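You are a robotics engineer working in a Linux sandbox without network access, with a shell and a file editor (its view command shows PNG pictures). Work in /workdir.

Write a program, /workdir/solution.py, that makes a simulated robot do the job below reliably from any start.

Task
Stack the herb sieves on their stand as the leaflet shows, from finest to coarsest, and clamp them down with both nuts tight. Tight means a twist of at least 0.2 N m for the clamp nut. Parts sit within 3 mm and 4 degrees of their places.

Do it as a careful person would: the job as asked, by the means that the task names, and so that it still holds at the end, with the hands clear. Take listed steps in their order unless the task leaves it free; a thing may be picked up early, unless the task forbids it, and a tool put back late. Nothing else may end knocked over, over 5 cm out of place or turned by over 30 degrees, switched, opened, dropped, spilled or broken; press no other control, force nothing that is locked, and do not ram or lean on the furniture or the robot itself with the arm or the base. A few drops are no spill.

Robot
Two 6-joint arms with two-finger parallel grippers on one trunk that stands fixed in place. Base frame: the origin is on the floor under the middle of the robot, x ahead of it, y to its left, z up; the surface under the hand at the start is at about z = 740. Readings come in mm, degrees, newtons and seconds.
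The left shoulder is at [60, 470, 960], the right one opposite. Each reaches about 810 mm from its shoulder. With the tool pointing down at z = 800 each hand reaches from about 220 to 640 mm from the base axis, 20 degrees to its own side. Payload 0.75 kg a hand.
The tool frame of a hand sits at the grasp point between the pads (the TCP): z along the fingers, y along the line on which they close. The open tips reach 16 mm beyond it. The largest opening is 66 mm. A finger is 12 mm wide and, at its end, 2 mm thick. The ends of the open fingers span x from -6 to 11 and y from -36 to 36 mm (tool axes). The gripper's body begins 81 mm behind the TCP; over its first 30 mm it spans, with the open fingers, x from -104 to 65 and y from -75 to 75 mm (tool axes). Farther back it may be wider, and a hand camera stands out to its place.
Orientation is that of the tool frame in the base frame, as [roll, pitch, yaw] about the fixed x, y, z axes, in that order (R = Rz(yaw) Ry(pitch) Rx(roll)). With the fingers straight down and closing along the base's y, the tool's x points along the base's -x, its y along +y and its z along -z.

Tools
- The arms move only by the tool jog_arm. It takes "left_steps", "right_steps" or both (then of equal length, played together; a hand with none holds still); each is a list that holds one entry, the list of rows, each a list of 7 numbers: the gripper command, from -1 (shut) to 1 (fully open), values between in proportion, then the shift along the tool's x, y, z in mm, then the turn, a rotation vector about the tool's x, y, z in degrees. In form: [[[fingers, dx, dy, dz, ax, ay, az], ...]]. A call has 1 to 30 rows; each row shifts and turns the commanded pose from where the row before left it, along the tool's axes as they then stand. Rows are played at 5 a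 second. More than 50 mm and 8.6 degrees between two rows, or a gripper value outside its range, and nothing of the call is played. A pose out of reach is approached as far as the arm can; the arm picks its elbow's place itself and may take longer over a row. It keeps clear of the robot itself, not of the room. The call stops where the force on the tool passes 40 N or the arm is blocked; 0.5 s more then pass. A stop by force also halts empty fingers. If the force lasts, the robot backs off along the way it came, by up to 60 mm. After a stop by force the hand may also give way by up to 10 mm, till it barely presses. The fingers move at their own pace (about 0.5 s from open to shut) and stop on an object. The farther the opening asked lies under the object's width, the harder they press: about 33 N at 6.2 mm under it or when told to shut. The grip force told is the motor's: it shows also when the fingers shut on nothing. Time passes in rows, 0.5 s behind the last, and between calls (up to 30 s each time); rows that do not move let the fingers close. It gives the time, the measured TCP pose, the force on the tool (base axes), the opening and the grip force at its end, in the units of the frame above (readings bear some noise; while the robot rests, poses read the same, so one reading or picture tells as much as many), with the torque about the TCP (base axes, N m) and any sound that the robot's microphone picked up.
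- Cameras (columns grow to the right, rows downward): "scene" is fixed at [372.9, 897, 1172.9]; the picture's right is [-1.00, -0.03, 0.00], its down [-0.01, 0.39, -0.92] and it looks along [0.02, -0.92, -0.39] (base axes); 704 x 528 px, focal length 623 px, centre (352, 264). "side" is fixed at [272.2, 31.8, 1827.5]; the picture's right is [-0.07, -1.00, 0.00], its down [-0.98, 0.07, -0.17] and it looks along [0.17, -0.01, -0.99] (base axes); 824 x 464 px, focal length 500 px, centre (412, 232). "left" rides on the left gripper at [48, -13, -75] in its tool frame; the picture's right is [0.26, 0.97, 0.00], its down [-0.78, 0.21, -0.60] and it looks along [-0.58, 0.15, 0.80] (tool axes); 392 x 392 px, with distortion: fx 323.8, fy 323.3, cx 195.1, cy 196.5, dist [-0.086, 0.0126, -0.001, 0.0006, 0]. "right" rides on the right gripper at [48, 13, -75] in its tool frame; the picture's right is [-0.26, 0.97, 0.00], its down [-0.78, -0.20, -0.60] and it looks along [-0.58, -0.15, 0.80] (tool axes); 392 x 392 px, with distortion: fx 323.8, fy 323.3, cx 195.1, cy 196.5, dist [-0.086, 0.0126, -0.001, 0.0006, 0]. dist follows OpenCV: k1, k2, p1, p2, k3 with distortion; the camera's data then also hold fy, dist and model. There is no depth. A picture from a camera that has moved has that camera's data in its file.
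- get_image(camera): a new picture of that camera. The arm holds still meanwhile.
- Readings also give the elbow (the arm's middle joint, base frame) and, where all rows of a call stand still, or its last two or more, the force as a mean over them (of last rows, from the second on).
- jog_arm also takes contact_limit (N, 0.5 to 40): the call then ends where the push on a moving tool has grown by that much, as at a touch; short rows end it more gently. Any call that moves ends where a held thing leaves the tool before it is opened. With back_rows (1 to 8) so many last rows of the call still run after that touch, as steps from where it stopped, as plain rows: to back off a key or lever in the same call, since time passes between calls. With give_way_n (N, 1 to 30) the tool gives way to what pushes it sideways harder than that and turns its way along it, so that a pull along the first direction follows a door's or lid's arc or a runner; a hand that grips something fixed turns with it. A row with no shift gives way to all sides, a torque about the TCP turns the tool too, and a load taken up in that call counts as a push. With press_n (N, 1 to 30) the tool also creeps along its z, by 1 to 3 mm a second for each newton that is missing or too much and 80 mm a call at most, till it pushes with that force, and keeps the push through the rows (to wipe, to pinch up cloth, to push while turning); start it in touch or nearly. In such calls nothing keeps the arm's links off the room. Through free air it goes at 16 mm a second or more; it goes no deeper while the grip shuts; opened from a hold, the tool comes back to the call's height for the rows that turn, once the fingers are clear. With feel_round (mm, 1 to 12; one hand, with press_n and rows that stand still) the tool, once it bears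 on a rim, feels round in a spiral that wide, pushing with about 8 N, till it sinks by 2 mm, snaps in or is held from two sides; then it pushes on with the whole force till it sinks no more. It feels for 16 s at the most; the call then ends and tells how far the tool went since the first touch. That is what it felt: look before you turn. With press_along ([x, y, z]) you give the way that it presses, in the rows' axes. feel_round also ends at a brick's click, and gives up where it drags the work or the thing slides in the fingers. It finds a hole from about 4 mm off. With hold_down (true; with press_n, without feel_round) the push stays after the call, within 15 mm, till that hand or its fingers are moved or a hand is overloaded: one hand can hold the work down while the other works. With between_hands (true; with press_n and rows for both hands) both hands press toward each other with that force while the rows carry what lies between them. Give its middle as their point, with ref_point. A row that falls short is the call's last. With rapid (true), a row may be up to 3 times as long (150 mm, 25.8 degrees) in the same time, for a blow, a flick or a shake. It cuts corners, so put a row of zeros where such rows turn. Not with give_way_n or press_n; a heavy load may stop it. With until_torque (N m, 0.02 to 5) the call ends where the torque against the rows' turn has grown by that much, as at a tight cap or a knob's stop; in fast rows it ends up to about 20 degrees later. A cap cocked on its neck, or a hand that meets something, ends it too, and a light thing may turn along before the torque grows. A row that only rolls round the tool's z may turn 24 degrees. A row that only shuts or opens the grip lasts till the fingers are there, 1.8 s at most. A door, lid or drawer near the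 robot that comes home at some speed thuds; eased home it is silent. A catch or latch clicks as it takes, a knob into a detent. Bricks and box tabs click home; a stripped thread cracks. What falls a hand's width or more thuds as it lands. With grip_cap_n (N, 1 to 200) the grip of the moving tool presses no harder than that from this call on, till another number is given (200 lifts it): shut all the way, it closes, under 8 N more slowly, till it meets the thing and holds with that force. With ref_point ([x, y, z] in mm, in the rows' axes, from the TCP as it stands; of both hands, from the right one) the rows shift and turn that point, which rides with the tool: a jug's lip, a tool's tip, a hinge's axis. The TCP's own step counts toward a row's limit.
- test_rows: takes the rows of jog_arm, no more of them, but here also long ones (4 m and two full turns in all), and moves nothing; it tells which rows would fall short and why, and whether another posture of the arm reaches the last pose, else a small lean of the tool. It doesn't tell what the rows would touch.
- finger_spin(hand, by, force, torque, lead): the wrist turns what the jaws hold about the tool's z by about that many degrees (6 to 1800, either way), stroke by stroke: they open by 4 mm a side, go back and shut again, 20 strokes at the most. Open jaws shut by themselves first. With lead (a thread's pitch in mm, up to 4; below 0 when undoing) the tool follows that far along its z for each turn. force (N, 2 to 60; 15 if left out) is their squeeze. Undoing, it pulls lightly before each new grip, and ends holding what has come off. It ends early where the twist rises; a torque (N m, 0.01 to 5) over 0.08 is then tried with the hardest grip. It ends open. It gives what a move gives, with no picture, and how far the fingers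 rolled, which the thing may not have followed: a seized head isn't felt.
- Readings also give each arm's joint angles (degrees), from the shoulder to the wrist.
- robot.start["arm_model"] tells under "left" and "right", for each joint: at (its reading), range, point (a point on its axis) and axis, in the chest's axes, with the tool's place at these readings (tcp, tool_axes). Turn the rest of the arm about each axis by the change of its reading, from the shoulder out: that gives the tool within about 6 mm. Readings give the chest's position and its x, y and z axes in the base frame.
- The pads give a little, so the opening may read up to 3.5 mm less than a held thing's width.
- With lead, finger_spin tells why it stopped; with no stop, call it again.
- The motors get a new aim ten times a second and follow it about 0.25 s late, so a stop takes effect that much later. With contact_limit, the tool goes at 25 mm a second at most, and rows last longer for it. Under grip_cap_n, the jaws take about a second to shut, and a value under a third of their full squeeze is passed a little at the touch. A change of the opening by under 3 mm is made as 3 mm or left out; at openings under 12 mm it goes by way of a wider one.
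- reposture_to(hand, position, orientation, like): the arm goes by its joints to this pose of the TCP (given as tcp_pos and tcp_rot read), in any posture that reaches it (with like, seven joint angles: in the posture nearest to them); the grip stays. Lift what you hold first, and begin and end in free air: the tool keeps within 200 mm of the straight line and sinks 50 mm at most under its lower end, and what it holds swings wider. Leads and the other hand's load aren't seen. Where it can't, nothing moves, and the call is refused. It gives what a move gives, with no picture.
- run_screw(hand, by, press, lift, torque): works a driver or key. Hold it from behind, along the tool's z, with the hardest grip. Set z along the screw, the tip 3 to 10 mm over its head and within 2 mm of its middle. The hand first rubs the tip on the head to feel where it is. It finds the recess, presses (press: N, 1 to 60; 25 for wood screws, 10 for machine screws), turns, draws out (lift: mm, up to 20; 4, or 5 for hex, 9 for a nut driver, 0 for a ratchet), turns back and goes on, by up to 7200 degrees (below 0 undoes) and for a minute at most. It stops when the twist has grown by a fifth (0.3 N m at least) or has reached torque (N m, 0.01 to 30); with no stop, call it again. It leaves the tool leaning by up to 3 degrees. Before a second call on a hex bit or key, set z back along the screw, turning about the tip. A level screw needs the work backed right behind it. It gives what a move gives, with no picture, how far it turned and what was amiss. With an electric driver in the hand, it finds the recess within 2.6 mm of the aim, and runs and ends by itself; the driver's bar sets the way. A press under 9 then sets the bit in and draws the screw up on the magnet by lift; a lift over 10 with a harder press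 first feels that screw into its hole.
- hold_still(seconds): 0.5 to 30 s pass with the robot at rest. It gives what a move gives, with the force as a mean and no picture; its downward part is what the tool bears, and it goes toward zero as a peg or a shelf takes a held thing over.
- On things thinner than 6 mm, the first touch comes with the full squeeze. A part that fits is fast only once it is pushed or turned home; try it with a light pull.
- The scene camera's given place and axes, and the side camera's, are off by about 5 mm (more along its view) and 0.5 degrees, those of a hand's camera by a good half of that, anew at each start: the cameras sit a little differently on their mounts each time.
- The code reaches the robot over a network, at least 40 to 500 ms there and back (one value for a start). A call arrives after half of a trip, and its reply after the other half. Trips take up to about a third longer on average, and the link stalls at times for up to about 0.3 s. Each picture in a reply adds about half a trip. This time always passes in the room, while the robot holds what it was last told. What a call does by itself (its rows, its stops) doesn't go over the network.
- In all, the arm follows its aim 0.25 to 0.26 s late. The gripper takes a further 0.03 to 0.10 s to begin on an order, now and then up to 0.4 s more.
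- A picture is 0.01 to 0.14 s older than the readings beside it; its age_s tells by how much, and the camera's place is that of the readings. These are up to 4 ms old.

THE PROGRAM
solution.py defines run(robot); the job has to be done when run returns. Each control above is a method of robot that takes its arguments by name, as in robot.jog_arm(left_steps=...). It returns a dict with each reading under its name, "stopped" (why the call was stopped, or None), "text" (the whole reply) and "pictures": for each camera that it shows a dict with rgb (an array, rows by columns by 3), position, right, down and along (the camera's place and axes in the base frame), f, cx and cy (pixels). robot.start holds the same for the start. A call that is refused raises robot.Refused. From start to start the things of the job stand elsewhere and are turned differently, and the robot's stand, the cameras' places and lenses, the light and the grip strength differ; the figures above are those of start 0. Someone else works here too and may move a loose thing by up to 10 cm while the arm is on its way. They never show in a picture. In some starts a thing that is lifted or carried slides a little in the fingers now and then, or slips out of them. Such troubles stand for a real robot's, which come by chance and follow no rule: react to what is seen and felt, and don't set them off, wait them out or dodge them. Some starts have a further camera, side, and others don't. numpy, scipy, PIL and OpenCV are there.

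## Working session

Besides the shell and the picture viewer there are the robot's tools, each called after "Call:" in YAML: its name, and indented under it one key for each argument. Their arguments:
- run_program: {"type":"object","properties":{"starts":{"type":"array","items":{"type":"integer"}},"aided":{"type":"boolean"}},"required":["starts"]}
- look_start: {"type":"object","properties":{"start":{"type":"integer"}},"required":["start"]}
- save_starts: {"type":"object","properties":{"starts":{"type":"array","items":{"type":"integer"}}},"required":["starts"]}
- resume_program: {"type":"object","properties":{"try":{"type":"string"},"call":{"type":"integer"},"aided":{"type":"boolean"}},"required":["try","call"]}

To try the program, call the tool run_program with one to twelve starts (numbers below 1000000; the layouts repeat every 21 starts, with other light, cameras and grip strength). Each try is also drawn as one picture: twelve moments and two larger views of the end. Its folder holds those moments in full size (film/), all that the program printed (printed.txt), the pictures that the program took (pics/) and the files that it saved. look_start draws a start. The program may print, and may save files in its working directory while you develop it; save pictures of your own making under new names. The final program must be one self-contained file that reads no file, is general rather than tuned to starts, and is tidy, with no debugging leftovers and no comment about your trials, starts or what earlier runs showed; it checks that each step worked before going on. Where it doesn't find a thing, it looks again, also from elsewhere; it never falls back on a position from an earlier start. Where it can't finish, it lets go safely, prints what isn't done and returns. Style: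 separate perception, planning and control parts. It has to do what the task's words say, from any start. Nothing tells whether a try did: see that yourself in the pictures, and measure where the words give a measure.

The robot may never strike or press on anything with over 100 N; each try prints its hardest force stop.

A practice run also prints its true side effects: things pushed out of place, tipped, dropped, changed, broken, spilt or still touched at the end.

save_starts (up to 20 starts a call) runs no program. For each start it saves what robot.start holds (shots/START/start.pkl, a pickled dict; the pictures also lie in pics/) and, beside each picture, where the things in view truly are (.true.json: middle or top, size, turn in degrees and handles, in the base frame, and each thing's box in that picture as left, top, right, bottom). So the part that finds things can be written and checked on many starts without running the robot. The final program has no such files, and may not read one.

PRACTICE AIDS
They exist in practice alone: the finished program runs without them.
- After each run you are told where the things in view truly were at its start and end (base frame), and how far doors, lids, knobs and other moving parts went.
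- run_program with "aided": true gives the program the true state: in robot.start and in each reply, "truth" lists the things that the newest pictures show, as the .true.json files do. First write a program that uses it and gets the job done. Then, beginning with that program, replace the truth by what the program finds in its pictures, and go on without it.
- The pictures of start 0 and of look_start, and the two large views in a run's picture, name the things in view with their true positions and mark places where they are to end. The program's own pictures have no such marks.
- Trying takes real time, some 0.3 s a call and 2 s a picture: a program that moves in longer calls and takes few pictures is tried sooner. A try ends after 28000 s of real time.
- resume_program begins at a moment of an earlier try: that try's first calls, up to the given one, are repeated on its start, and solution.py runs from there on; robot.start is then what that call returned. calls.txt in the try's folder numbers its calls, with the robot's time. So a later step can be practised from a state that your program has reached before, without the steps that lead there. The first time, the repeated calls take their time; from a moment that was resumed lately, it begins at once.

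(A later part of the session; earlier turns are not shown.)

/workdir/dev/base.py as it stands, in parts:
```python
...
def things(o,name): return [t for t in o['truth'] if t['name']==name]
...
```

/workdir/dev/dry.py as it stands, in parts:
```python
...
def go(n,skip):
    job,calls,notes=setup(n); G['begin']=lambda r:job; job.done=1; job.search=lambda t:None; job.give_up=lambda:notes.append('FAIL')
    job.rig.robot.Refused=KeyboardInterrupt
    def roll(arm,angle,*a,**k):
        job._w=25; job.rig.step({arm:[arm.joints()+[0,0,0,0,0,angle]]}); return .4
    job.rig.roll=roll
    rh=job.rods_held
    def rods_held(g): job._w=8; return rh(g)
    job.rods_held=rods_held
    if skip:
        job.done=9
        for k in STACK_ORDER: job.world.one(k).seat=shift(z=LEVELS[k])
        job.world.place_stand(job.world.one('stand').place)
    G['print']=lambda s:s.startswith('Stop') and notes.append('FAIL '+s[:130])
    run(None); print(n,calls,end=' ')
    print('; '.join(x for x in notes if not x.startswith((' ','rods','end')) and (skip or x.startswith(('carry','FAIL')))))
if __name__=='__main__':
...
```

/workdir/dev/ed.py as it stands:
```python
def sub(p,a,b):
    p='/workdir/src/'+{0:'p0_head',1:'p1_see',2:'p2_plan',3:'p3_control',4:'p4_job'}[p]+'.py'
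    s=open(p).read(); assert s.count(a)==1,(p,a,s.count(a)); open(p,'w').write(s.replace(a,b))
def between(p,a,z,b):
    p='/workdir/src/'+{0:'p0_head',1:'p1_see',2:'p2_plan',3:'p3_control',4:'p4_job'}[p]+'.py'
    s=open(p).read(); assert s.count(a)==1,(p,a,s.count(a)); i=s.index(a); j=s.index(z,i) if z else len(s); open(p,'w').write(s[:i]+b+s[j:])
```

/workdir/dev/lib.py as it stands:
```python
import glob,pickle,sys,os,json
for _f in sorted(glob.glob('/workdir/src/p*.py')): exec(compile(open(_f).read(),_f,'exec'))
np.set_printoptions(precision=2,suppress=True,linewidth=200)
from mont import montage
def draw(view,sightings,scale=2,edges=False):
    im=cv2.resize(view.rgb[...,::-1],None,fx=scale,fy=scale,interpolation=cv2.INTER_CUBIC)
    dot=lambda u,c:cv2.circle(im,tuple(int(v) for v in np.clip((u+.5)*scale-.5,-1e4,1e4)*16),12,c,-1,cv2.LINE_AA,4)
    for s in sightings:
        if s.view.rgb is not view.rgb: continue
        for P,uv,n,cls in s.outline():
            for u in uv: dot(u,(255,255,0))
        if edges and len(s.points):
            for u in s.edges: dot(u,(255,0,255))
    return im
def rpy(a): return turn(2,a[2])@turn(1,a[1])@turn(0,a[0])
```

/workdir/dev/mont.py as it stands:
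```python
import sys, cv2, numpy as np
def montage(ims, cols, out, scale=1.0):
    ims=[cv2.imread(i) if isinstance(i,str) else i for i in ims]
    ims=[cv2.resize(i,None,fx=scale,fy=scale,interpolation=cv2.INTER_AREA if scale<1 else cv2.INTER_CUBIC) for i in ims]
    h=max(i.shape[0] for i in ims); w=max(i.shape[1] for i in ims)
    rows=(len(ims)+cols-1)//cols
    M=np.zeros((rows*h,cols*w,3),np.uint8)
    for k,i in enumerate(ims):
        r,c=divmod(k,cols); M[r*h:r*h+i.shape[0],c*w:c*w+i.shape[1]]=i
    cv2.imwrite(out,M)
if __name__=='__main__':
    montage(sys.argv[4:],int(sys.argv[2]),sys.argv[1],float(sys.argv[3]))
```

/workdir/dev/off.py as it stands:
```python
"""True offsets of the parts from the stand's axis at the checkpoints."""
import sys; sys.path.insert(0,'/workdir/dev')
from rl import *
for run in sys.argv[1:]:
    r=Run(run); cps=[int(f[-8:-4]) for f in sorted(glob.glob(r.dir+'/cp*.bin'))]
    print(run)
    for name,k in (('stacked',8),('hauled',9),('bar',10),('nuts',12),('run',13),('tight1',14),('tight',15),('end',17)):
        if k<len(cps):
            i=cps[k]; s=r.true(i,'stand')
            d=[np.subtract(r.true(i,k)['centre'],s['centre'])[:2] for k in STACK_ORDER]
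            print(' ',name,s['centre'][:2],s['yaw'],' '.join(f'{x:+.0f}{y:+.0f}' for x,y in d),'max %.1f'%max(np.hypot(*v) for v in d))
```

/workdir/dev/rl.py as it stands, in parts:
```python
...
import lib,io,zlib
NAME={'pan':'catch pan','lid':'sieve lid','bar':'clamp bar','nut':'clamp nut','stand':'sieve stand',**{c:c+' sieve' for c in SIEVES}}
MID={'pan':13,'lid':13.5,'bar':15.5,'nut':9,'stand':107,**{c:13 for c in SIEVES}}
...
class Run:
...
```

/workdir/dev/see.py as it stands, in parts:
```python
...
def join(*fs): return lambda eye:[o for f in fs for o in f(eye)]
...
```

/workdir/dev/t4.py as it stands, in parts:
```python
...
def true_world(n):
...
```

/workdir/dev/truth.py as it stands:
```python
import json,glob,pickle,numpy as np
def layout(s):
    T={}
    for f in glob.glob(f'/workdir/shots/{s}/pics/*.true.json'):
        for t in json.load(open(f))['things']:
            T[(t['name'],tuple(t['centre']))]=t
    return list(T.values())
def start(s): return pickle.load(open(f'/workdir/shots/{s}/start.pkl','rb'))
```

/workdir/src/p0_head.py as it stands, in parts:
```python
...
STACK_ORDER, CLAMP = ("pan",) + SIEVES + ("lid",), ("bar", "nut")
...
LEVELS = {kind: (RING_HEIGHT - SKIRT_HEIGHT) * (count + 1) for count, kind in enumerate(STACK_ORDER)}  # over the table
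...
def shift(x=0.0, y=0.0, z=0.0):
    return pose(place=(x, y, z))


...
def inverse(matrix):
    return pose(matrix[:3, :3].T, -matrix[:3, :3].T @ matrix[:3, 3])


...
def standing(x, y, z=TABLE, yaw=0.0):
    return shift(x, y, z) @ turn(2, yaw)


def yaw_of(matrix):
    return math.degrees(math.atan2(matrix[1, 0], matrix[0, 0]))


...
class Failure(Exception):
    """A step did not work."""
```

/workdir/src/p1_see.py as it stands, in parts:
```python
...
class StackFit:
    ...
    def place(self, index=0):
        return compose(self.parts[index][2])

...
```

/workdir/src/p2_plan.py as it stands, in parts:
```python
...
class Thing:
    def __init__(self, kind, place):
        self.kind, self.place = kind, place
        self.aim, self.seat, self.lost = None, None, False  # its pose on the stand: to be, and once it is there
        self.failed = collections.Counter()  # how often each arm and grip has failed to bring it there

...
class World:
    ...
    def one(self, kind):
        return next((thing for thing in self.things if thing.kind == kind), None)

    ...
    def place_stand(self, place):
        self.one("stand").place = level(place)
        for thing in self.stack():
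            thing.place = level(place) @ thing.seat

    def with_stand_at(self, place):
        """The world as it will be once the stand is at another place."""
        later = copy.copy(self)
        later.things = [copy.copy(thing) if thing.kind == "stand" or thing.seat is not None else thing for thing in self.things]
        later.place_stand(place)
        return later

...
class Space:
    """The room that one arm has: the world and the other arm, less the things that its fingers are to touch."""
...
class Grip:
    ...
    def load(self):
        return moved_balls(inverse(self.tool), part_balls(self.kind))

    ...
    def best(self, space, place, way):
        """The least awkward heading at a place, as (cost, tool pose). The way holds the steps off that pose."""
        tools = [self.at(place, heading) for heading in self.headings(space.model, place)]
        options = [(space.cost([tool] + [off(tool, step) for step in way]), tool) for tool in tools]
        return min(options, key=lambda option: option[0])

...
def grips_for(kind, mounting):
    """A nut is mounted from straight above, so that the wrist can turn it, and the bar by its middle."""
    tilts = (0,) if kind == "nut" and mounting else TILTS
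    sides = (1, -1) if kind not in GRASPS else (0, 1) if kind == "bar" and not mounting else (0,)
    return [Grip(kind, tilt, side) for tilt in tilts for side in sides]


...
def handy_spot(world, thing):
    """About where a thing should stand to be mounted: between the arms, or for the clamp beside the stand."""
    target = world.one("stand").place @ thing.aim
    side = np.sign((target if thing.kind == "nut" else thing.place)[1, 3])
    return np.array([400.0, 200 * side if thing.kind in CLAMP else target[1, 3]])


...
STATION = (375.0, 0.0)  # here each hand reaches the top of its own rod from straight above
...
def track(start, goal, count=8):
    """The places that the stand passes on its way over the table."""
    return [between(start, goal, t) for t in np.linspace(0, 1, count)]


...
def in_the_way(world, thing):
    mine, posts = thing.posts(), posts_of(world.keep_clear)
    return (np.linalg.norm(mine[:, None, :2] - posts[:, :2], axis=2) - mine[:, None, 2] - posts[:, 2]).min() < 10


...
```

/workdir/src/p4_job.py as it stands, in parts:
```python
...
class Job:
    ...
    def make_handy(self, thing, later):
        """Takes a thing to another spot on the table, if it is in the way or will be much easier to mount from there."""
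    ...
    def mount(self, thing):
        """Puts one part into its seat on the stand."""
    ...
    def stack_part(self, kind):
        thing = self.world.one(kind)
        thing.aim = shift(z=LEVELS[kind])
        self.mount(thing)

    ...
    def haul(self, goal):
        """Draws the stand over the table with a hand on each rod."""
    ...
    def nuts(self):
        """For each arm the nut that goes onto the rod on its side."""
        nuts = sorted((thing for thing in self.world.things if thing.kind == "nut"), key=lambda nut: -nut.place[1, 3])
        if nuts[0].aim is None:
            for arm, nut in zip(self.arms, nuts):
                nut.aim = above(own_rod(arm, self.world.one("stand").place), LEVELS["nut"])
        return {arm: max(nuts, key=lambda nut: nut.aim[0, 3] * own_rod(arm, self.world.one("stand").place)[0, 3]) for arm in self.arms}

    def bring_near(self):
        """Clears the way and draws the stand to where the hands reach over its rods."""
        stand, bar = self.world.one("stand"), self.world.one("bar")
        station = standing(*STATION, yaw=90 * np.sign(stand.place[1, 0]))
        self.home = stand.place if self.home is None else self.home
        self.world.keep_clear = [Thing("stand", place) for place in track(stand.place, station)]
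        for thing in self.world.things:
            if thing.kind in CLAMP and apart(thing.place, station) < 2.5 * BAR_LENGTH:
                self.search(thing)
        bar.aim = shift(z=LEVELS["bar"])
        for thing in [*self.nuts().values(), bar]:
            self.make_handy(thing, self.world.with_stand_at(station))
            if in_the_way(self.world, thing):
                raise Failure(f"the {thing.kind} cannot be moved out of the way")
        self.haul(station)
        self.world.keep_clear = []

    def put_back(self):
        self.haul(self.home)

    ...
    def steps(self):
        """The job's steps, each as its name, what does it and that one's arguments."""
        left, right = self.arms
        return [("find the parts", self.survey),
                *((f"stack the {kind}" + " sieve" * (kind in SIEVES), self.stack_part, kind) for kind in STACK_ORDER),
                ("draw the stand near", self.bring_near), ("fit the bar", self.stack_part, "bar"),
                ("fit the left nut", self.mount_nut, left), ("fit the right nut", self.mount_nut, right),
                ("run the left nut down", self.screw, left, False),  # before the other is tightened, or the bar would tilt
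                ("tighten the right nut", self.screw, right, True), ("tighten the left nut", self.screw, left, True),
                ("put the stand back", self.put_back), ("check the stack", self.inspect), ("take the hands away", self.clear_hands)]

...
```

View /workdir/v/m.png

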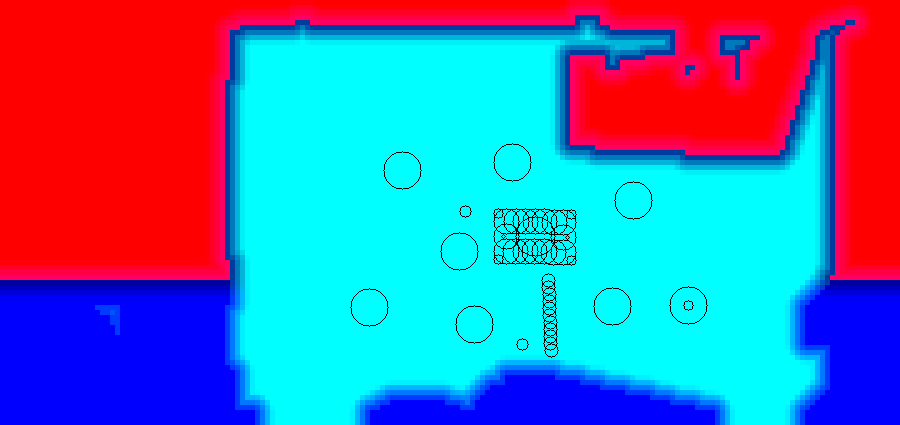

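```bash
cd /workdir/dev; python3 off.py 029_start1 029_start2 029_start3 029_start5 029_start10; cat > d7.py <<'E'
from rl import *
r=Run(sys.argv[1]); cps=[int(f[-8:-4]) for f in sorted(glob.glob(r.dir+'/cp*.bin'))]
for i in range(cps[8],cps[9]+1):
    n,k,o=r.log[i]; T={t['name']:t for t in o.get('truth',[])}
    s=T.get('sieve stand')
    line=f"{i} {n[:3]} {list(o.get('pictures',{}))} {o.get('time')} op {o.get('left_opening')} {o.get('right_opening')}"
    if s: line+=f" {s['centre']} {s['yaw']} t{s['tilt']} "+' '.join('%+.0f%+.0f'%tuple(np.subtract(T[NAME[k]]['centre'],s['centre'])[:2]) for k in STACK_ORDER if NAME[k] in T)
    print(line)
E
python3 d7.py 029_start2 | tail -40
```

```text
029_start1
  stacked [570.0, -20.0] -90.0 +0+0 +1+1 +1+1 +0+0 -1+0 +0+0 +0+0 +1-1 max 1.4
  hauled [370.0, 7.0] -88.0 +0+0 +1+0 +1+0 +0+0 +0+0 +0+0 +1+0 +1-1 max 1.4
  bar [370.0, 7.0] -88.0 +0+0 +1+0 +1+0 +0+0 +0+0 +0+0 +1+0 +1-1 max 1.4
  nuts [370.0, 7.0] -88.0 +0+0 +1+0 +1+0 +0+0 +0+0 +1-1 +1+0 +1-1 max 1.4
  run [371.0, 7.0] -88.0 +0+0 +0+0 +0+0 +0+0 +0+0 +0+0 +0+0 +1-1 max 1.4
  tight1 [372.0, 6.0] -88.0 +0+0 +1+1 +1+0 +0+0 +0-1 +0-1 +0-1 +1-1 max 1.4
  tight [372.0, 6.0] -88.0 +0+0 +1+1 +1+0 +0+0 +0-1 +1-1 +1-1 +1-1 max 1.4
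  end [569.0, -13.0] -91.0 +1+0 +1+0 +1+0 +1+0 +1-1 +1-1 +1-1 +2-2 max 2.8
029_start2
  stacked [520.0, 80.0] -90.0 +0+1 +0+0 +0+0 +0+0 +0+1 +0+1 +1+0 +1+0 max 1.0
  hauled [381.0, 4.0] -92.0 +0+1 +0+1 +0+0 +0+0 +1+0 +2+1 +2+0 +3-1 max 3.2
029_start3
  stacked [520.0, 30.0] -90.0 -1+0 +0-1 +1+0 +1+0 +1+1 +1+1 +0+0 -1+0 max 1.4
  hauled [374.0, 1.0] -93.0 +0+0 +0-1 +1+0 +1+0 +2+1 +2+0 +1+0 +1+0 max 2.2
  bar [374.0, 1.0] -93.0 +0+0 +0-1 +1+0 +1+0 +2+1 +2+0 +1+0 +1+0 max 2.2
  nuts [374.0, 1.0] -93.0 +0+0 +0-1 +1+0 +1+0 +2+1 +2+0 +1+0 +1+0 max 2.2
  run [377.0, 2.0] -95.0 +0+0 +0-1 +1-1 +1+0 +1+0 +1+0 +1-1 +1-1 max 1.4
  tight1 [377.0, 2.0] -95.0 +0-1 +0-1 +1-1 +1-1 +1+0 +2-1 +1-1 +1-1 max 2.2
  tight [377.0, 2.0] -95.0 +0-1 +0-1 +1-1 +1-1 +1+0 +2-1 +1-2 +1-1 max 2.2
  end [517.0, 24.0] -89.0 -1+0 +0-1 +0-1 +1+0 +1+0 +1+0 +1-1 +1-1 max 1.4
029_start5
  stacked [520.0, -170.0] -90.0 +1+0 +1+0 +0+1 +1+1 +1+0 +1+0 +0+0 +0+1 max 1.4
  hauled [375.0, 4.0] -87.0 +1+0 +2+0 +1+1 +2+0 +2+0 +2-1 +2+0 +1+0 max 2.2
  bar [375.0, 4.0] -87.0 +1+0 +2+0 +1+1 +2+0 +2+0 +2-1 +2+0 +1+0 max 2.2
  nuts [375.0, 4.0] -87.0 +1+0 +2+0 +1+1 +2+0 +2+0 +2-1 +2+0 +1+0 max 2.2
  run [376.0, 4.0] -88.0 +1+1 +1+1 +1+1 +2+1 +2+0 +2+0 +2+0 +1+1 max 2.2
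  tight1 [378.0, 3.0] -87.0 +1+0 +2+0 +1+1 +2+0 +2-1 +3-1 +2-1 +1-1 max 3.2
  tight [378.0, 3.0] -87.0 +1+1 +2+0 +1+1 +2+0 +2-1 +3-1 +2-1 +2-1 max 3.2
  end [519.0, -162.0] -93.0 +0+0 +1+0 +1+0 +1-1 +1-1 +2-2 +2-1 +1-1 max 2.8
029_start10
  stacked [570.0, -70.0] -90.0 +0+0 +1+0 +1+0 +1+1 +1+0 +1+0 +1+0 +1+0 max 1.4
  hauled [374.0, 3.0] -87.0 +1+0 +1+0 +1+0 +1+1 +2+0 +1+0 +1+0 +2+0 max 2.0
  bar [374.0, 3.0] -87.0 +1+0 +1+0 +1+0 +1+1 +2+0 +1+0 +1+0 +2+0 max 2.0
  nuts [374.0, 3.0] -87.0 +1+0 +1+0 +1+0 +1+0 +2+0 +1+0 +1+0 +2+0 max 2.0
  run [375.0, 3.0] -87.0 +0+0 +1+0 +1+0 +1+1 +1+0 +1+0 +1+0 +2+0 max 2.0
  tight1 [375.0, 3.0] -87.0 +1+0 +1-1 +1-1 +2+0 +2+0 +2-1 +2-1 +3-1 max 3.2
  tight [376.0, 3.0] -87.0 +0+0 +1-1 +1-1 +1+0 +1+0 +1-1 +2-1 +2-1 max 2.2
  end [571.0, -67.0] -92.0 +0+0 +1+0 +1+0 +1+0 +1+0 +1+0 +2+0 +2-1 max 2.2
374 jog [] 617.5 op 65.6 45.6 [520.0, 80.0, 847.0] -90.0 t0 +0+1 +0+0 +0+0 +0+0 +0+1 +0+1 +1+0 +1+0
375 get ['right'] None op None None [520.0, 80.0, 847.0] -90.0 t0 +0+1 +0+0 +0+0 +0+0 +0+1 +0+1 +1+0 +1+0
376 jog [] 619.8 op 65.6 45.6 [520.0, 80.0, 847.0] -90.0 t0 +0+1 +0+0 +0+0 +0+0 +0+1 +0+1 +1+0 +1+0
377 jog [] 620.9 op 65.6 45.6 [520.0, 80.0, 847.0] -90.0 t0 +0+1 +0+0 +0+0 +0+0 +0+1 +0+1 +1+0 +1+0
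378 jog [] 621.9 op 65.6 45.6 [520.0, 80.0, 847.0] -90.0 t0 +0+1 +0+0 +0+0 +0+0 +0+1 +0+1 +1+0 +1+0
379 jog [] 624.0 op 65.6 45.6 [520.0, 80.0, 847.0] -90.0 t0 +0+1 +0+0 +0+0 +0+0 +0+1 +0+1 +1+0 +1+0
380 jog [] 625.2 op 65.6 23.2 [520.0, 80.0, 847.0] -90.0 t0 +0+1 +0+0 +0+0 +0+0 +0+1 +0+1 +1+0 +1+0
381 jog [] 627.3 op 65.6 23.2 [520.0, 80.0, 847.0] -90.0 t0 +0+1 +0+0 +0+0 +0+0 +0+1 +0+1 +1+0 +1+0
382 jog [] 629.9 op 65.6 23.2 [520.0, 80.0, 847.0] -90.0 t0 +0+1 +0+0 +0+0 +0+0 +0+1 +0+1 +1+0 +1+0
383 jog [] 633.0 op 65.6 23.2 [520.0, 80.0, 847.0] -90.0 t0 +0+1 +0+0 +0+0 +0+0 +0+1 +0+1 +1+0 +1+0
384 jog [] 635.8 op 65.6 23.2 [520.0, 80.0, 847.0] -90.0 t0 +0+1 +0+0 +0+0 +0+0 +0+1 +0+1 +1+0 +1+0
385 get ['right'] None op None None [520.0, 80.0, 847.0] -90.0 t0 +0+1 +0+0 +0+0 +0+0 +0+1 +0+1 +1+0 +1+0
386 jog [] 638.0 op 65.6 23.2 [520.0, 80.0, 847.0] -90.0 t0 +0+1 +0+0 +0+0 +0+0 +0+1 +0+1 +1+0 +1+0
387 jog [] 639.0 op 65.6 23.2 [520.0, 80.0, 847.0] -90.0 t0 +0+1 +0+0 +0+0 +0+0 +0+1 +0+1 +1+0 +1+0
388 jog [] 640.7 op 65.6 23.2 [520.0, 80.0, 847.0] -90.0 t0 +0+1 +0+0 +0+0 +0+0 +0+1 +0+1 +1+0 +1+0
389 jog [] 641.9 op 65.6 46.2 [520.0, 80.0, 847.0] -90.0 t0 +0+1 +0+0 +0+0 +0+0 +0+1 +0+1 +1+0 +1+0
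390 jog [] 644.0 op 65.6 46.2 [520.0, 80.0, 847.0] -90.0 t0 +0+1 +0+0 +0+0 +0+0 +0+1 +0+1 +1+0 +1+0
391 jog [] 645.6 op 65.6 46.2 [520.0, 80.0, 847.0] -90.0 t0 +0+1 +0+0 +0+0 +0+0 +0+1 +0+1 +1+0 +1+0
392 jog [] 647.9 op 27.5 28.1 [520.0, 80.0, 847.0] -90.0 t0 +0+1 +0+0 +0+0 +0+0 +0+1 +0+1 +1+0 +1+0
393 jog [] 651.5 op 27.5 28.1 [520.0, 80.0, 847.0] -90.0 t0 +0+1 +0+0 +0+0 +0+0 +0+1 +0+1 +1+0 +1+0
394 jog [] 654.5 op 27.5 28.1 [520.0, 80.0, 847.0] -90.0 t0 +0+1 +0+0 +0+0 +0+0 +0+1 +0+1 +1+0 +1+0
395 jog [] 657.6 op 27.5 28.1 [520.0, 80.0, 847.0] -90.0 t0 +0+1 +0+0 +0+0 +0+0 +0+1 +0+1 +1+0 +1+0
396 get ['left'] None op None None [520.0, 80.0, 847.0] -90.0 t0 +0+1 +0+0 +0+0 +0+0 +0+1 +0+1 +1+0 +1+0
397 get ['right'] None op None None [520.0, 80.0, 847.0] -90.0 t0 +0+1 +0+0 +0+0 +0+0 +0+1 +0+1 +1+0 +1+0
398 jog [] 661.9 op 27.5 28.1 [520.0, 80.0, 847.0] -90.0 t0 +0+1 +0+0 +0+0 +0+0 +0+1 +0+1 +1+0 +1+0
399 jog [] 663.0 op 27.5 28.1 [520.0, 80.0, 847.0] -90.0 t0 +0+1 +0+0 +0+0 +0+0 +0+1 +0+1 +1+0 +1+0
400 jog [] 664.1 op 27.5 28.1 [520.0, 80.0, 847.0] -90.0 t0 +0+1 +0+0 +0+0 +0+0 +0+1 +0+1 +1+0 +1+0
401 jog [] 667.4 op 27.5 28.1 [520.0, 80.0, 847.0] -90.0 t0 +0+1 +0+0 +0+0 +0+0 +0+1 +0+1 +1+0 +1+0
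402 jog [] 668.5 op 27.5 28.1 [520.0, 80.0, 847.0] -90.0 t0 +0+1 +0+0 +0+0 +0+0 +0+1 +0+1 +1+0 +1+0
403 jog [] 669.5 op 27.5 28.1 [520.0, 80.0, 847.0] -90.0 t0 +0+1 +0+0 +0+0 +0+0 +0+1 +0+1 +1+0 +1+0
404 jog [] 670.8 op 7.6 7.8 [520.0, 80.0, 847.0] -90.0 t0 +0+1 +0+0 +0+0 +0+0 +0+1 +0+1 +1+0 +1+0
405 jog [] 677.5 op 7.6 7.8 [383.0, 1.0, 847.0] -95.0 t0 +0+1 +0+1 +0+1 +0+1 +1+1 +1+2 +1+1 +1+0
406 jog [] 678.3 op 7.6 7.6 [383.0, 1.0, 847.0] -95.0 t0 +0+1 +0+1 +0+0 +0+1 +0+1 +1+2 +1+1 +1+0
407 jog [] 680.2 op 7.6 7.3 [382.0, 1.0, 847.0] -94.0 t0 -1+1 +0+1 +0+0 +0+1 +0+1 +1+2 +1+1 +1+0
408 jog [] 682.0 op 7.6 7.6 [381.0, 1.0, 847.0] -94.0 t0 +0+1 +0+1 +0+0 +0+1 +1+1 +1+2 +2+1 +2+0
409 jog [] 684.1 op 7.8 7.6 [381.0, 1.0, 847.0] -94.0 t0 +0+1 +0+1 +0+0 +0+1 +1+1 +1+2 +2+1 +2+0
410 jog [] 685.4 op 27.8 27.5 [381.0, 1.0, 847.0] -94.0 t0 +0+1 +0+1 +0+0 +0+1 +1+1 +1+1 +1+1 +2+0
411 jog [] 688.6 op 27.8 27.5 [381.0, 4.0, 847.0] -92.0 t0 +0+1 +0+1 +0+0 +0+0 +1+0 +2+1 +2+0 +3-1
412 get ['left'] None op None None [381.0, 4.0, 847.0] -92.0 t0 +0+1 +0+1 +0+0 +0+0 +1+0 +2+1 +2+0 +3-1
413 get ['right'] None op None None [381.0, 4.0, 847.0] -92.0 t0 +0+1 +0+1 +0+0 +0+0 +1+0 +2+1 +2+0 +3-1
```

```bash
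cd /workdir/runs; for s in 1 3 5 10; do grep '# end' 029_start$s/report.txt | python3 -c "
import sys,ast
for l in sys.stdin:
    v=ast.literal_eval(l[l.index('['):]); print(' '.join('(%+.1f %+.1f %+.1f)'%tuple(x[:3]) for x in v[::-1]))"; done; grep -E '# +(twist|run)' 029_start5/report.txt | cut -c1-60 | awk '{printf "%s %s %.2f; ",$1,$3,$4}'; cd ../dev; sed -i 's/cps\[8\],cps\[9\]+1/cps[int(sys.argv[2])],cps[int(sys.argv[3])]+1/' d7.py; python3 d7.py 029_start5 12 15 | awk '{k=""; for(i=NF-12;i<=NF;i++)k=k" "$i; if(k!=p)print $1,$2,$6,$7,k; p=k}'
```

```text
(+0.1 -0.3 +0.0) (+0.1 -1.3 +0.0) (+0.0 -1.2 -0.0) (-0.4 -0.4 -0.0) (-1.0 -0.3 -0.0) (-1.1 -0.8 +0.0) (-0.8 -0.8 +0.0) (+0.3 +0.3 -0.1) (-0.6 -0.5 -0.3) (-0.1 -0.0 +0.3) (+0.2 +0.0 -0.0)
(-0.3 +0.4 -0.0) (-1.2 +0.0 -0.0) (-0.7 -0.5 -0.0) (-1.0 -1.0 -0.0) (-0.1 -1.1 -0.0) (-1.2 -1.8 -0.0) (-1.0 -0.7 +0.0) (-1.0 -0.7 +0.1) (-0.5 -0.5 -0.3) (-0.1 +0.0 +0.1) (+0.2 +0.1 -0.0)
(+0.1 +0.0 +0.0) (-0.1 -1.1 -0.0) (+0.3 -1.0 -0.1) (-0.6 -1.3 +0.0) (-1.0 -1.7 -0.0) (-1.4 -2.1 -0.0) (-0.9 -1.6 -0.0) (-0.7 -1.0 +0.1) (-0.2 -0.8 -0.4) (+0.2 +0.2 +0.0) (-0.3 +0.1 +0.3)
(-0.2 +0.1 +0.0) (-0.8 -0.8 -0.0) (-0.6 -1.1 -0.1) (-0.4 -1.5 -0.0) (-0.6 -1.7 +0.0) (-0.9 -2.0 -0.2) (-0.8 -2.0 +0.0) (-0.9 -2.3 +0.2) (-0.4 -0.8 -0.3) (-0.3 +0.1 +0.4) (+0.3 +0.1 +0.1)
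569 run 199.00; 579 run 197.90; 587 run 196.90; 596 run 195.80; 604 run 194.80; 610 run 193.80; 621 run 192.90; 648 run 199.00; 659 run 197.90; 670 run 196.90; 681 run 195.80; 692 run 194.80; 702 run 193.80; 713 run 192.90; 724 twist 0.08; 725 twist 0.10; 726 twist 0.08; 727 twist 0.04; 728 twist 0.08; 729 twist 0.07; 730 twist 0.08; 731 twist 0.07; 732 twist 0.13; 733 twist 0.23; 745 twist 0.24; 746 twist 0.22; 747 twist 0.36; 748 twist 0.47; 772 twist 0.12; 773 twist 0.09; 774 twist 0.19; 775 twist 0.19; 776 twist 0.22; 777 twist 0.24; 778 twist 0.25; 779 twist 0.30; 780 twist 0.31; 781 twist 0.40; 552 jog 65.5 40.3  [375.0, 4.0, 847.0] -87.0 t0 +1+0 +2+0 +1+1 +2+0 +2+0 +2-1 +2+0 +1+0
569 jog 24.4 7.5  [376.0, 4.0, 847.0] -87.0 t0 +0+0 +1+0 +0+1 +1+0 +1+0 +1-1 +1+0 +0+0
579 jog 25.5 7.5  [376.0, 4.0, 847.0] -88.0 t0 +1+1 +1+1 +1+1 +1+0 +1+0 +2+0 +1+0 +1+0
603 jog 25.2 7.5  [376.0, 4.0, 847.0] -88.0 t0 +1+1 +1+1 +1+1 +1+0 +2+0 +2+0 +2+0 +1+0
604 jog 24.4 7.5  [376.0, 4.0, 847.0] -88.0 t0 +1+1 +1+1 +1+1 +2+1 +2+0 +2+0 +2+0 +1+1
632 jog 7.5 27.5  [376.0, 4.0, 847.0] -88.0 t0 +1+1 +1+1 +1+1 +1+1 +2+0 +2+0 +2+0 +1+1
653 jog 7.5 50.5  [376.0, 4.0, 847.0] -88.0 t0 +1+1 +1+1 +1+1 +2+1 +2+0 +2+0 +2+0 +1+1
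659 jog 7.5 24.4  [378.0, 3.0, 847.0] -87.0 t0 +0+1 +1+1 +1+1 +1+1 +1+0 +2+0 +1+0 +1+1
660 jog 7.5 50.5  [378.0, 3.0, 847.0] -87.0 t0 +0+1 +1+1 +1+1 +1+1 +1+0 +2+0 +1+0 +1+0
670 jog 7.5 25.5  [378.0, 3.0, 847.0] -87.0 t0 +1+1 +1+1 +1+1 +1+0 +2+0 +2-1 +2+0 +1+0
681 jog 7.5 24.6  [378.0, 3.0, 847.0] -87.0 t0 +1+1 +1+0 +1+1 +1+0 +2+0 +2-1 +1+0 +1+0
682 jog 7.5 49.6  [378.0, 3.0, 847.0] -87.0 t0 +1+1 +1+0 +1+1 +1+0 +2+0 +2-1 +2+0 +1+0
712 jog 7.5 25.5  [378.0, 3.0, 847.0] -87.0 t0 +1+0 +1+0 +1+1 +1+0 +2-1 +2-1 +2+0 +1+0
713 jog 7.5 25.5  [378.0, 3.0, 847.0] -87.0 t0 +1+0 +1+0 +1+1 +1+0 +2-1 +2-1 +2-1 +1+0
723 jog 7.5 24.6  [378.0, 3.0, 847.0] -87.0 t0 +1+0 +2+0 +1+1 +2+0 +2-1 +3-1 +2-1 +1+0
732 jog 7.5 24.4  [378.0, 3.0, 847.0] -87.0 t0 +1+0 +2+0 +1+1 +2+0 +2-1 +3-1 +2-1 +2+0
733 jog 7.5 24.4  [378.0, 3.0, 847.0] -87.0 t0 +1+0 +2+0 +1+1 +2+0 +2-1 +3-1 +2-1 +2-1
734 jog 7.5 49.6  [378.0, 3.0, 847.0] -87.0 t0 +1+0 +2+0 +1+1 +2+0 +2-1 +3-1 +2-1 +1-1
744 jog 7.5 25.2  [378.0, 3.0, 847.0] -87.0 t0 +1+0 +2+0 +1+1 +2+0 +2-1 +3-1 +2-1 +2-1
748 jog 7.5 24.4  [378.0, 3.0, 847.0] -87.0 t0 +1+0 +2+0 +1+0 +2+0 +2-1 +3-1 +2-1 +2-1
759 jog 27.5 7.5  [378.0, 3.0, 847.0] -87.0 t0 +1+1 +2+0 +1+1 +2+0 +2-1 +3-1 +2-1 +2-1
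767 jog 49.6 7.5  [379.0, 3.0, 847.0] -87.0 t0 +0+1 +1+0 +0+1 +1+0 +1-1 +2-1 +1-1 +1-1
771 jog 24.9 7.5  [379.0, 3.0, 847.0] -87.0 t0 +0+1 +1+0 +1+1 +1+0 +1-1 +2-1 +2-1 +1+0
779 jog 24.4 7.5  [379.0, 3.0, 847.0] -87.0 t0 +0+1 +1+0 +1+1 +1+0 +1+0 +2-1 +2-1 +1+0
```

```bash
cd /workdir; rm -rf src_v2; cp -r src src_v2; cd dev; cat > e.py <<'E'
from ed import *
between(4,'    def bring_near(self):','    def put_back(self):','''    def bring_near(self):
        """Clears the way and draws the stand to where the hands reach over its rods."""
        stand = self.world.one("stand")
        station = standing(*STATION, yaw=90 * np.sign(stand.place[1, 0]))
        self.home = stand.place if self.home is None else self.home
        self.world.keep_clear = [Thing("stand", place) for place in track(stand.place, station)]
        self.nuts()
        for thing in self.world.things:
            if thing is not stand and in_the_way(self.world, thing):
                self.make_handy(thing, self.world.with_stand_at(station))
                if in_the_way(self.world, thing):
                    raise Failure(f"the {thing.kind} cannot be moved out of the way")
        self.haul(station)
        self.world.keep_clear = []

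''')
sub(4,'''        return [("find the parts", self.survey),
''','''        return [("find the parts", self.survey), ("draw the stand near", self.bring_near),
''')
sub(4,'''                ("draw the stand near", self.bring_near), ("fit the bar", self.stack_part, "bar"),''','''                ("fit the bar", self.stack_part, "bar"),''')
sub(4,'''        thing = self.world.one(kind)
        thing.aim = shift(z=LEVELS[kind])
        self.mount(thing)''','''        self.mount(self.world.one(kind))''')
sub(2,'''        self.aim, self.seat, self.lost = None, None, False  # its pose on the stand: to be, and once it is there
''','''        self.aim = None if kind in ("stand", "nut") else shift(z=LEVELS[kind])  # its pose on the stand, to be
        self.seat, self.lost = None, False  # and that pose once it is there
''')
sub(2,'''    side = np.sign((target if thing.kind == "nut" else thing.place)[1, 3])
    return np.array([400.0, 200 * side if thing.kind in CLAMP else target[1, 3]])''','''    return np.array([400.0, 200 * np.sign((target if thing.kind == "nut" else thing.place)[1, 3])])''')
E
python3 e.py; sed -i "s/if not x.startswith((' ','rods','end')) and (skip or x.startswith(('carry','FAIL')))/if not x.startswith((' ','rods','end'))/" dry.py; (time python3 dry.py all 0 1 2 > /tmp/a.txt 2>&1) 2>&1 | grep real & python3 dry.py all 6 7 8 > /tmp/b.txt 2>&1; wait; cat /tmp/a.txt /tmp/b.txt
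```

```text
real	3m14.841s
0 [50, 381] carry lid right 0 [ 400. -200.]; carry bar right 41 [ 638. -332.]; haul [375.   0.] [(90, 50), (90, 50)]; carry pan right 0 [ 463. -315.]; FAIL; FAIL Stopped because no hand can bring the pan to its place. Not done: stack the pan, stack the green sieve, stack the red sieve, stack
1 [48, 374] carry green left 0 [438. 253.]; carry bar right 0 [ 490. -210.]; haul [375.   0.] [(90, 50), (90, 50)]; carry pan right 0 [ 374. -173.]; FAIL; FAIL Stopped because no hand can bring the pan to its place. Not done: stack the pan, stack the green sieve, stack the red sieve, stack
2 [53, 393] carry pan right 0 [ 420. -232.]; carry orange left 0 [438. 253.]; carry bar left 0 [550. 450.]; haul [375.   0.] [(90, 50), (90, 50)]; FAIL; FAIL Stopped because no hand can bring the pan to its place. Not done: stack the pan, stack the green sieve, stack the red sieve, stack
6 [77, 576] carry green left 28 [473. 132.]; carry green left 0 [452. 266.]; carry purple right 0 [ 300. -318.]; carry bar right 0 [ 530. -500.]; haul [375.   0.] [(110, 50), (90, 50)]; carry pan right 41 [ 435. -187.]; FAIL; FAIL Stopped because no hand can bring the pan to its place. Not done: stack the pan, stack the green sieve, stack the red sieve, stack
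7 [36, 298] carry bar right 0 [ 400. -200.]; haul [375.   0.] [(90, 50), (90, 50)]; carry pan right 0 [ 350. -222.]; FAIL; FAIL Stopped because no hand can bring the pan to its place. Not done: stack the pan, stack the green sieve, stack the red sieve, stack
8 [49, 382] carry bar right 0 [ 410. -430.]; carry nut left 0 [440. 200.]; haul [375.   0.] [(90, 50), (90, 50)]; carry pan right 0 [ 363. -164.]; FAIL; FAIL Stopped because no hand can bring the pan to its place. Not done: stack the pan, stack the green sieve, stack the red sieve, stack
```

```bash
cd /workdir/dev; cat > d8.py <<'E'
from t4 import *
w,rig=true_world(0)
for t in list(w.things):
    if t.kind!='stand': w.things.remove(t)
for sx in (375,400,420):
  w.place_stand(standing(sx,0,yaw=-90)); st=w.one('stand')
  for kind in ('pan','blue','lid'):
    out=[]
    for sign in (1,-1):
      way=[(0,0,22,0),(-55*sign,0,25,0),(-110*sign,0,30,0)]
      arm=rig.arms[0]; res=[]
      for g in grips_for(kind,True):
        sp=Space(w,arm.model,None,g.opening,g.load(),touching=[st])
        c,t=g.best(sp,st.place@shift(z=LEVELS[kind]),way)
        if c<math.inf: res.append(f'{g.tilt}{"+-"[g.side<0]}:{c:.1f}@{yaw_of(t@inverse(g.tool)):.0f}')
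      print(sx,kind,sign,' '.join(res))
E
python3 d8.py
```

```text
375 pan 1 
375 pan -1 
375 blue 1 0+:1.1@-96 0-:5.6@-88 10+:1.1@-32 20+:0.8@-24 20-:2.4@16 28+:0.8@-24 28-:1.9@16 35+:1.0@-24 35-:2.1@16 41+:1.2@-32 41-:2.2@16 46+:1.3@-32 46-:2.5@16 51+:2.0@-32 51-:2.9@16
375 blue -1 
375 lid 1 0+:2.6@-56 10+:0.1@-56 20+:0.1@-64 28+:0.3@-72 35+:0.5@-0 41+:0.6@-0 46+:0.7@-0 51+:0.8@-0 56+:0.9@8
375 lid -1 20+:0.3@-56 28+:0.3@-72 35+:0.5@-0 41+:0.6@-0 46+:0.7@-0 51+:1.0@-0 56+:1.4@-0
400 pan 1 0+:1.5@-110 10+:1.6@-94
400 pan -1 
400 blue 1 0+:0.4@-102 10+:1.1@-86 10-:4.3@-94 20+:0.9@-30 20-:1.9@18 28+:0.9@-22 28-:1.6@18 35+:1.0@-30 35-:1.8@18 41+:0.9@-30 41-:2.1@18 46+:1.3@-30 46-:2.3@18 51+:1.9@-30 51-:2.7@18 56+:2.8@-30
400 blue -1 
400 lid 1 10+:0.7@-54 20+:0.1@-70 28+:0.4@-78 35+:0.6@2 41+:0.6@2 46+:0.6@2 51+:0.8@2 56+:0.9@10
400 lid -1 28+:0.4@-70 35+:0.7@-78 41+:0.6@2 46+:0.7@2 51+:1.1@2 56+:1.5@2
420 pan 1 0+:0.7@-101 10+:1.7@-93
420 pan -1 
420 blue 1 0+:0.9@-101 10+:1.0@-85 20+:0.8@-29 20-:1.6@19 28+:0.9@-29 28-:1.4@19 35+:0.8@-29 35-:1.7@19 41+:0.9@-29 41-:1.9@19 46+:1.3@-29 46-:2.2@19 51+:2.0@-29 51-:2.6@19 56+:2.8@-29
420 blue -1 
420 lid 1 10+:1.6@-53 20+:0.1@-69 28+:0.3@-77 35+:0.6@-5 41+:0.6@3 46+:0.6@3 51+:0.7@3 56+:0.9@3
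420 lid -1 28+:1.6@-53 35+:0.8@-77 41+:0.6@-5 46+:0.7@3 51+:1.1@3 56+:1.6@3
```

```bash
cd /workdir/dev; cat > d8.py <<'E'
from t4 import *
w,rig=true_world(0)
for t in list(w.things):
    if t.kind!='stand': w.things.remove(t)
for sx in (375,395):
  w.place_stand(standing(sx,0,yaw=-90)); st=w.one('stand')
  for kind in ('pan','green','red','purple','orange','lid'):
      up=max(30,120-LEVELS[kind])
      way=[(0,0,22,0),(-50,0,(22+up)/2,0),(-100,0,up,0)]
      arm=rig.arms[0]; res=[]
      for g in grips_for(kind,True):
        sp=Space(w,arm.model,None,g.opening,g.load(),touching=[st])
        c,t=g.best(sp,st.place@shift(z=LEVELS[kind]),way)
        if c<math.inf: res.append(f'{g.tilt}{"+-"[g.side<0]}:{c:.1f}@{yaw_of(t@inverse(g.tool)):.0f}')
      print(sx,kind,' '.join(res))
E
python3 d8.py
```

```text
375 pan 0+:0.4@-104 10+:1.9@-96 41+:2.0@-32 46-:2.6@16
375 green 0+:0.4@-104 0-:4.7@-88 10+:1.7@-96 41+:1.7@-32 46+:1.9@-24 46-:2.5@16 51-:2.9@16
375 red 0+:0.4@-104 0-:5.0@-88 10+:1.7@-96 35+:1.6@-32 35-:2.3@16 41+:1.3@-32 41-:2.3@16 46+:1.5@-32 46-:2.5@16 51+:2.3@-32 51-:2.9@16
375 purple 0+:0.2@-96 10+:0.1@-80 10-:2.3@-96 20+:0.7@-24 20-:2.4@16 28+:0.7@-24 28-:1.9@16 35+:1.0@-24 35-:2.0@16 41+:1.0@-32 41-:2.2@16 46+:1.1@-32 46-:2.4@16 51+:1.6@-32 51-:2.8@16 56+:2.3@-32
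375 orange 0+:0.3@-104 0-:2.4@-32 10+:0.1@-64 10-:1.5@-40 20+:0.2@-32 20-:0.8@-96 28+:0.4@-32 28-:1.9@16 35+:0.4@-32 35-:2.0@16 41+:0.6@-32 41-:2.2@16 46+:0.9@-32 46-:2.4@16 51+:1.4@-32 51-:2.8@16 56+:2.2@-32
375 lid 0+:2.6@-56 10+:0.1@-56 20+:0.1@-64 28+:0.3@-72 35+:0.5@-0 41+:0.6@-0 46+:0.7@-0 51+:0.8@-0 56+:0.9@8
395 pan 0+:0.3@-103 10+:1.7@-95 41+:2.1@-31 46+:1.7@-31 46-:2.4@17 51+:2.3@-31 51-:2.8@17 56+:3.5@-23
395 green 0+:0.3@-103 10+:1.6@-95 41+:1.8@-31 46+:1.5@-31 46-:2.4@17 51+:2.2@-31 51-:2.8@17 56+:2.9@-31
395 red 0+:0.3@-103 10+:1.6@-95 35+:1.6@-31 35-:2.3@17 41+:1.1@-31 41-:2.1@17 46+:1.4@-31 46-:2.4@17 51+:2.1@-31 51-:2.7@17 56+:2.8@-31
395 purple 0+:0.5@-103 10+:0.1@-79 10-:4.2@-95 20+:0.9@-31 20-:2.0@17 28+:0.9@-23 28-:1.6@17 35+:1.0@-31 35-:1.8@17 41+:0.8@-31 41-:2.1@17 46+:1.1@-31 46-:2.3@17 51+:1.7@-31 51-:2.7@17 56+:2.4@-31
395 orange 0+:0.5@-111 0-:3.4@-31 10+:0.1@-87 10-:1.5@-39 20+:0.2@-31 20-:1.5@-95 28+:0.3@-31 28-:1.6@17 35+:0.4@-31 35-:1.8@17 41+:0.6@-31 41-:2.0@17 46+:1.0@-31 46-:2.3@17 51+:1.5@-31 51-:2.6@17 56+:2.3@-31
395 lid 10+:0.5@-55 20+:0.1@-71 28+:0.4@-71 35+:0.6@1 41+:0.6@1 46+:0.6@1 51+:0.8@1 56+:0.9@9
```

```bash
cd /workdir/runs; for s in 029_start1 029_start3 029_start5 029_start10 029_start2; do echo $s; awk '/# bar /{p=1} p&&/# cp/{exit} p' $s/report.txt | grep -vE 'confirm|stand stand' | cut -c1-130 | head -14; done
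```

```text
029_start1
398 # bar right 20 0
416  held bar 43/44 all 433/528 rel [ -2.   -2.9 201.2] lean 0.9 | err [-1.7  0.5 -1.3] tilt 1
416 #   in 40.1 [-2.5  1.6 39.2  0.4  0.8 -0.6]
419  held bar 44/44 all 431/516 rel [  0.2  -0.7 202.3] lean 0.3 | err [-1.6 -0.5 -1.2] tilt 0
427  held bar 43/44 all 417/508 rel [ -0.9  -0.2 194.7] lean 0.3 | err [-1.6 -0.1 -0.8] tilt 1
430  held bar 40/41 all 414/530 rel [ -2.8  -1.8 182.8] lean 0.9 | err [-1.3 -0.5 -0.7] tilt 1
430 #   in 21.2 [-1.4  2.3 20.8  0.8  0.3 -0.2]
433  held bar 39/40 all 342/440 rel [ -1.3  -1.7 161.2] lean 0.1 | err [-0.1 -0.4 -0.3] tilt 0
433 #   in -0.7 [-1.2  1.  -0.8  0.   0.1 -0.3]
437  seated bar 66/69 all 411/515 rel [ -1.4  -1.4 161.1] lean 0.8 | err [-0.4 -0.3 -0.5] tilt 0
029_start3
392 # bar left 20 0
409  held bar 44/47 all 402/465 rel [  0.8  -1.8 204.6] lean 0.7 | err [-1.3 -0.7 -0.9] tilt 0
409 #   in 42.7 [-1.5 -1.  42.6 -0.7  0.1 -0.5]
412  held bar 47/48 all 399/460 rel [ -0.1  -1.  204. ] lean 0.6 | err [-1.2 -1.  -0.5] tilt 1
421  held bar 44/48 all 394/457 rel [  1.1  -0.2 196.5] lean 0.7 | err [-0.1 -0.1 -0. ] tilt 1
431  held bar 42/47 all 392/452 rel [ -1.7   1.1 193.5] lean 0.7 | err [-0.4 -0.8 -1. ] tilt 1
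439  held bar 47/48 all 402/455 rel [  0.6  -0.1 196.2] lean 0.1 | err [-0.5 -0.1 -0.3] tilt 1
442  held bar 42/47 all 382/445 rel [ -0.   -0.3 183.5] lean 0.2 | err [-1.  -0.1 -1. ] tilt 1
442 #   in 21.8 [-0.  -0.1 21.5 -0.1  0.2 -0.1]
445  held bar 36/43 all 328/410 rel [  0.4  -1.4 161.3] lean 0.2 | err [-0.5 -0.2 -0.2] tilt 1
445 #   in -0.7 [-1.  -0.6 -0.7  0.2 -0.   0.2]
449  seated bar 67/72 all 386/472 rel [  0.7  -1.3 161. ] lean 0.7 | err [-0.4 -1.1 -0.5] tilt 0
029_start5
393 # bar right 41 0
410  held bar 52/61 all 367/489 rel [  0.5   4.5 200.2] lean 0.5 | err [ 0.1  0.4 -0.3] tilt 0
410 #   in 38.3 [ 4.4 -0.1 38.2 -0.5 -0.1  0.6]
415  held bar 51/60 all 367/490 rel [  0.2   0.4 203. ] lean 0.5 | err [-0.4  1.4 -0.5] tilt 0
426  held bar 51/60 all 348/464 rel [  0.8   0.4 193.3] lean 0.9 | err [-0.2  1.2 -0.2] tilt 1
432  held bar 53/58 all 355/470 rel [ -0.3   0.1 196.4] lean 1.3 | err [-1.2  1.1 -1.1] tilt 1
442  held bar 50/60 all 349/457 rel [  1.5  -0.2 198. ] lean 0.9 | err [-0.8  0.9 -0.5] tilt 1
445  held bar 47/60 all 327/439 rel [ -0.5   1.5 187.2] lean 0.1 | err [-0.7  1.4 -0.3] tilt 0
445 #   in 25.3 [ 1.3  0.9 25.2  0.1 -0.1  0.3]
448  held bar 29/34 all 271/379 rel [  1.5   1.6 163.2] lean 1.4 | err [-0.1  0.5 -1.3] tilt 0
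448 #   in 1.2 [ 1.4 -1.2  1.2 -1.4  0.   0.1]
452  seated bar 61/73 all 336/442 rel [  1.    0.8 160.3] lean 0.4 | err [-0.  -0.4 -1.2] tilt 0
029_start10
464 # bar right 10 0
482  held bar 42/47 all 407/459 rel [ -0.9   1.  205.4] lean 1.2 | err [-1.8  0.  -1.1] tilt 1
482 #   in 44.1 [ 1.4 -0.  43.4 -1.1 -0.6  0.6]
487  held bar 43/47 all 412/466 rel [ -1.7  -0.7 204.6] lean 0.4 | err [-2.4 -0.5 -0.9] tilt 0
493  held bar 45/46 all 425/468 rel [ -0.7   0.  197.2] lean 0.8 | err [-2.5  0.2 -0.3] tilt 0
496  held bar 43/47 all 404/451 rel [ -1.1   1.1 186.6] lean 0.3 | err [-1.7  0.3 -0.9] tilt 1
496 #   in 24.7 [ 1.6  0.4 24.6  0.3  0.   0. ]
499  held bar 35/35 all 315/391 rel [ -2.1  -0.7 163.5] lean 0.1 | err [-1.8 -0.4 -0. ] tilt 1
499 #   in 1.5 [-0.2  1.6  1.5  0.1  0.   0.2]
503  seated bar 64/68 all 389/449 rel [ -0.8  -0.7 161.4] lean 0.4 | err [-1.6 -0.5 -0.1] tilt 0
029_start2
413 # bar right 28 0
431  held bar 31/46 all 402/506 rel [ -4.    0.  207.7] lean 0.2 | err [-3.   1.1  0.2] tilt 0
431 #   in 45.8 [-0.2  3.8 45.7 -0.2  0.1  1.4]
436  held bar 48/48 all 422/517 rel [  2.1  -0.4 201.1] lean 0.6 | err [-0.9 -0.4 -0.4] tilt 0
443  held bar 32/45 all 399/501 rel [ -3.3   2.3 197.1] lean 1.1 | err [-3.9  2.2  0.6] tilt 1
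452  held bar 49/50 all 425/507 rel [  3.1  -2.2 196.1] lean 1.2 | err [-1.2  0.  -0.4] tilt 1
458  held bar 50/50 all 419/505 rel [ -0.2  -0.1 196.5] lean 0.1 | err [-1.2 -0.  -1. ] tilt 0
461  held bar 46/47 all 409/500 rel [  0.5   2.5 187.4] lean 5.8 | err [-1.5  0.  -1.2] tilt 6
461 #   in 31.9 [ 2.7 -0.4 25.4  0.4 -5.8 -0.5]
464  held bar 47/47 all 421/506 rel [  0.8  -1.2 198.8] lean 0.7 | err [-1.3 -0.  -0.7] tilt 0
474  held bar 41/47 all 418/501 rel [ -1.   -0.6 194.9] lean 0.4 | err [-1.  -0.5 -0.6] tilt 1
477  held bar 36/51 all 393/502 rel [  0.   -0.8 193.8] lean 2.3 | err [-0.7 -0.1 -2.7] tilt 0
487  held bar 31/45 all 407/496 rel [ -3.7   2.2 199.7] lean 2.0 | err [-3.8  0.7  0.2] tilt 2
490  held bar 47/47 all 420/505 rel [  1.4   0.6 189.2] lean 4.1 | err [-1.7 -0.4 -0.4] tilt 4
```

```bash
cd /workdir; python3 dev/mont.py v/m.png 1 0.8 runs/029_start2/r0443_held_bar.jpg runs/029_start2/r0458_held_bar.jpg
```

```text
(no output)
```

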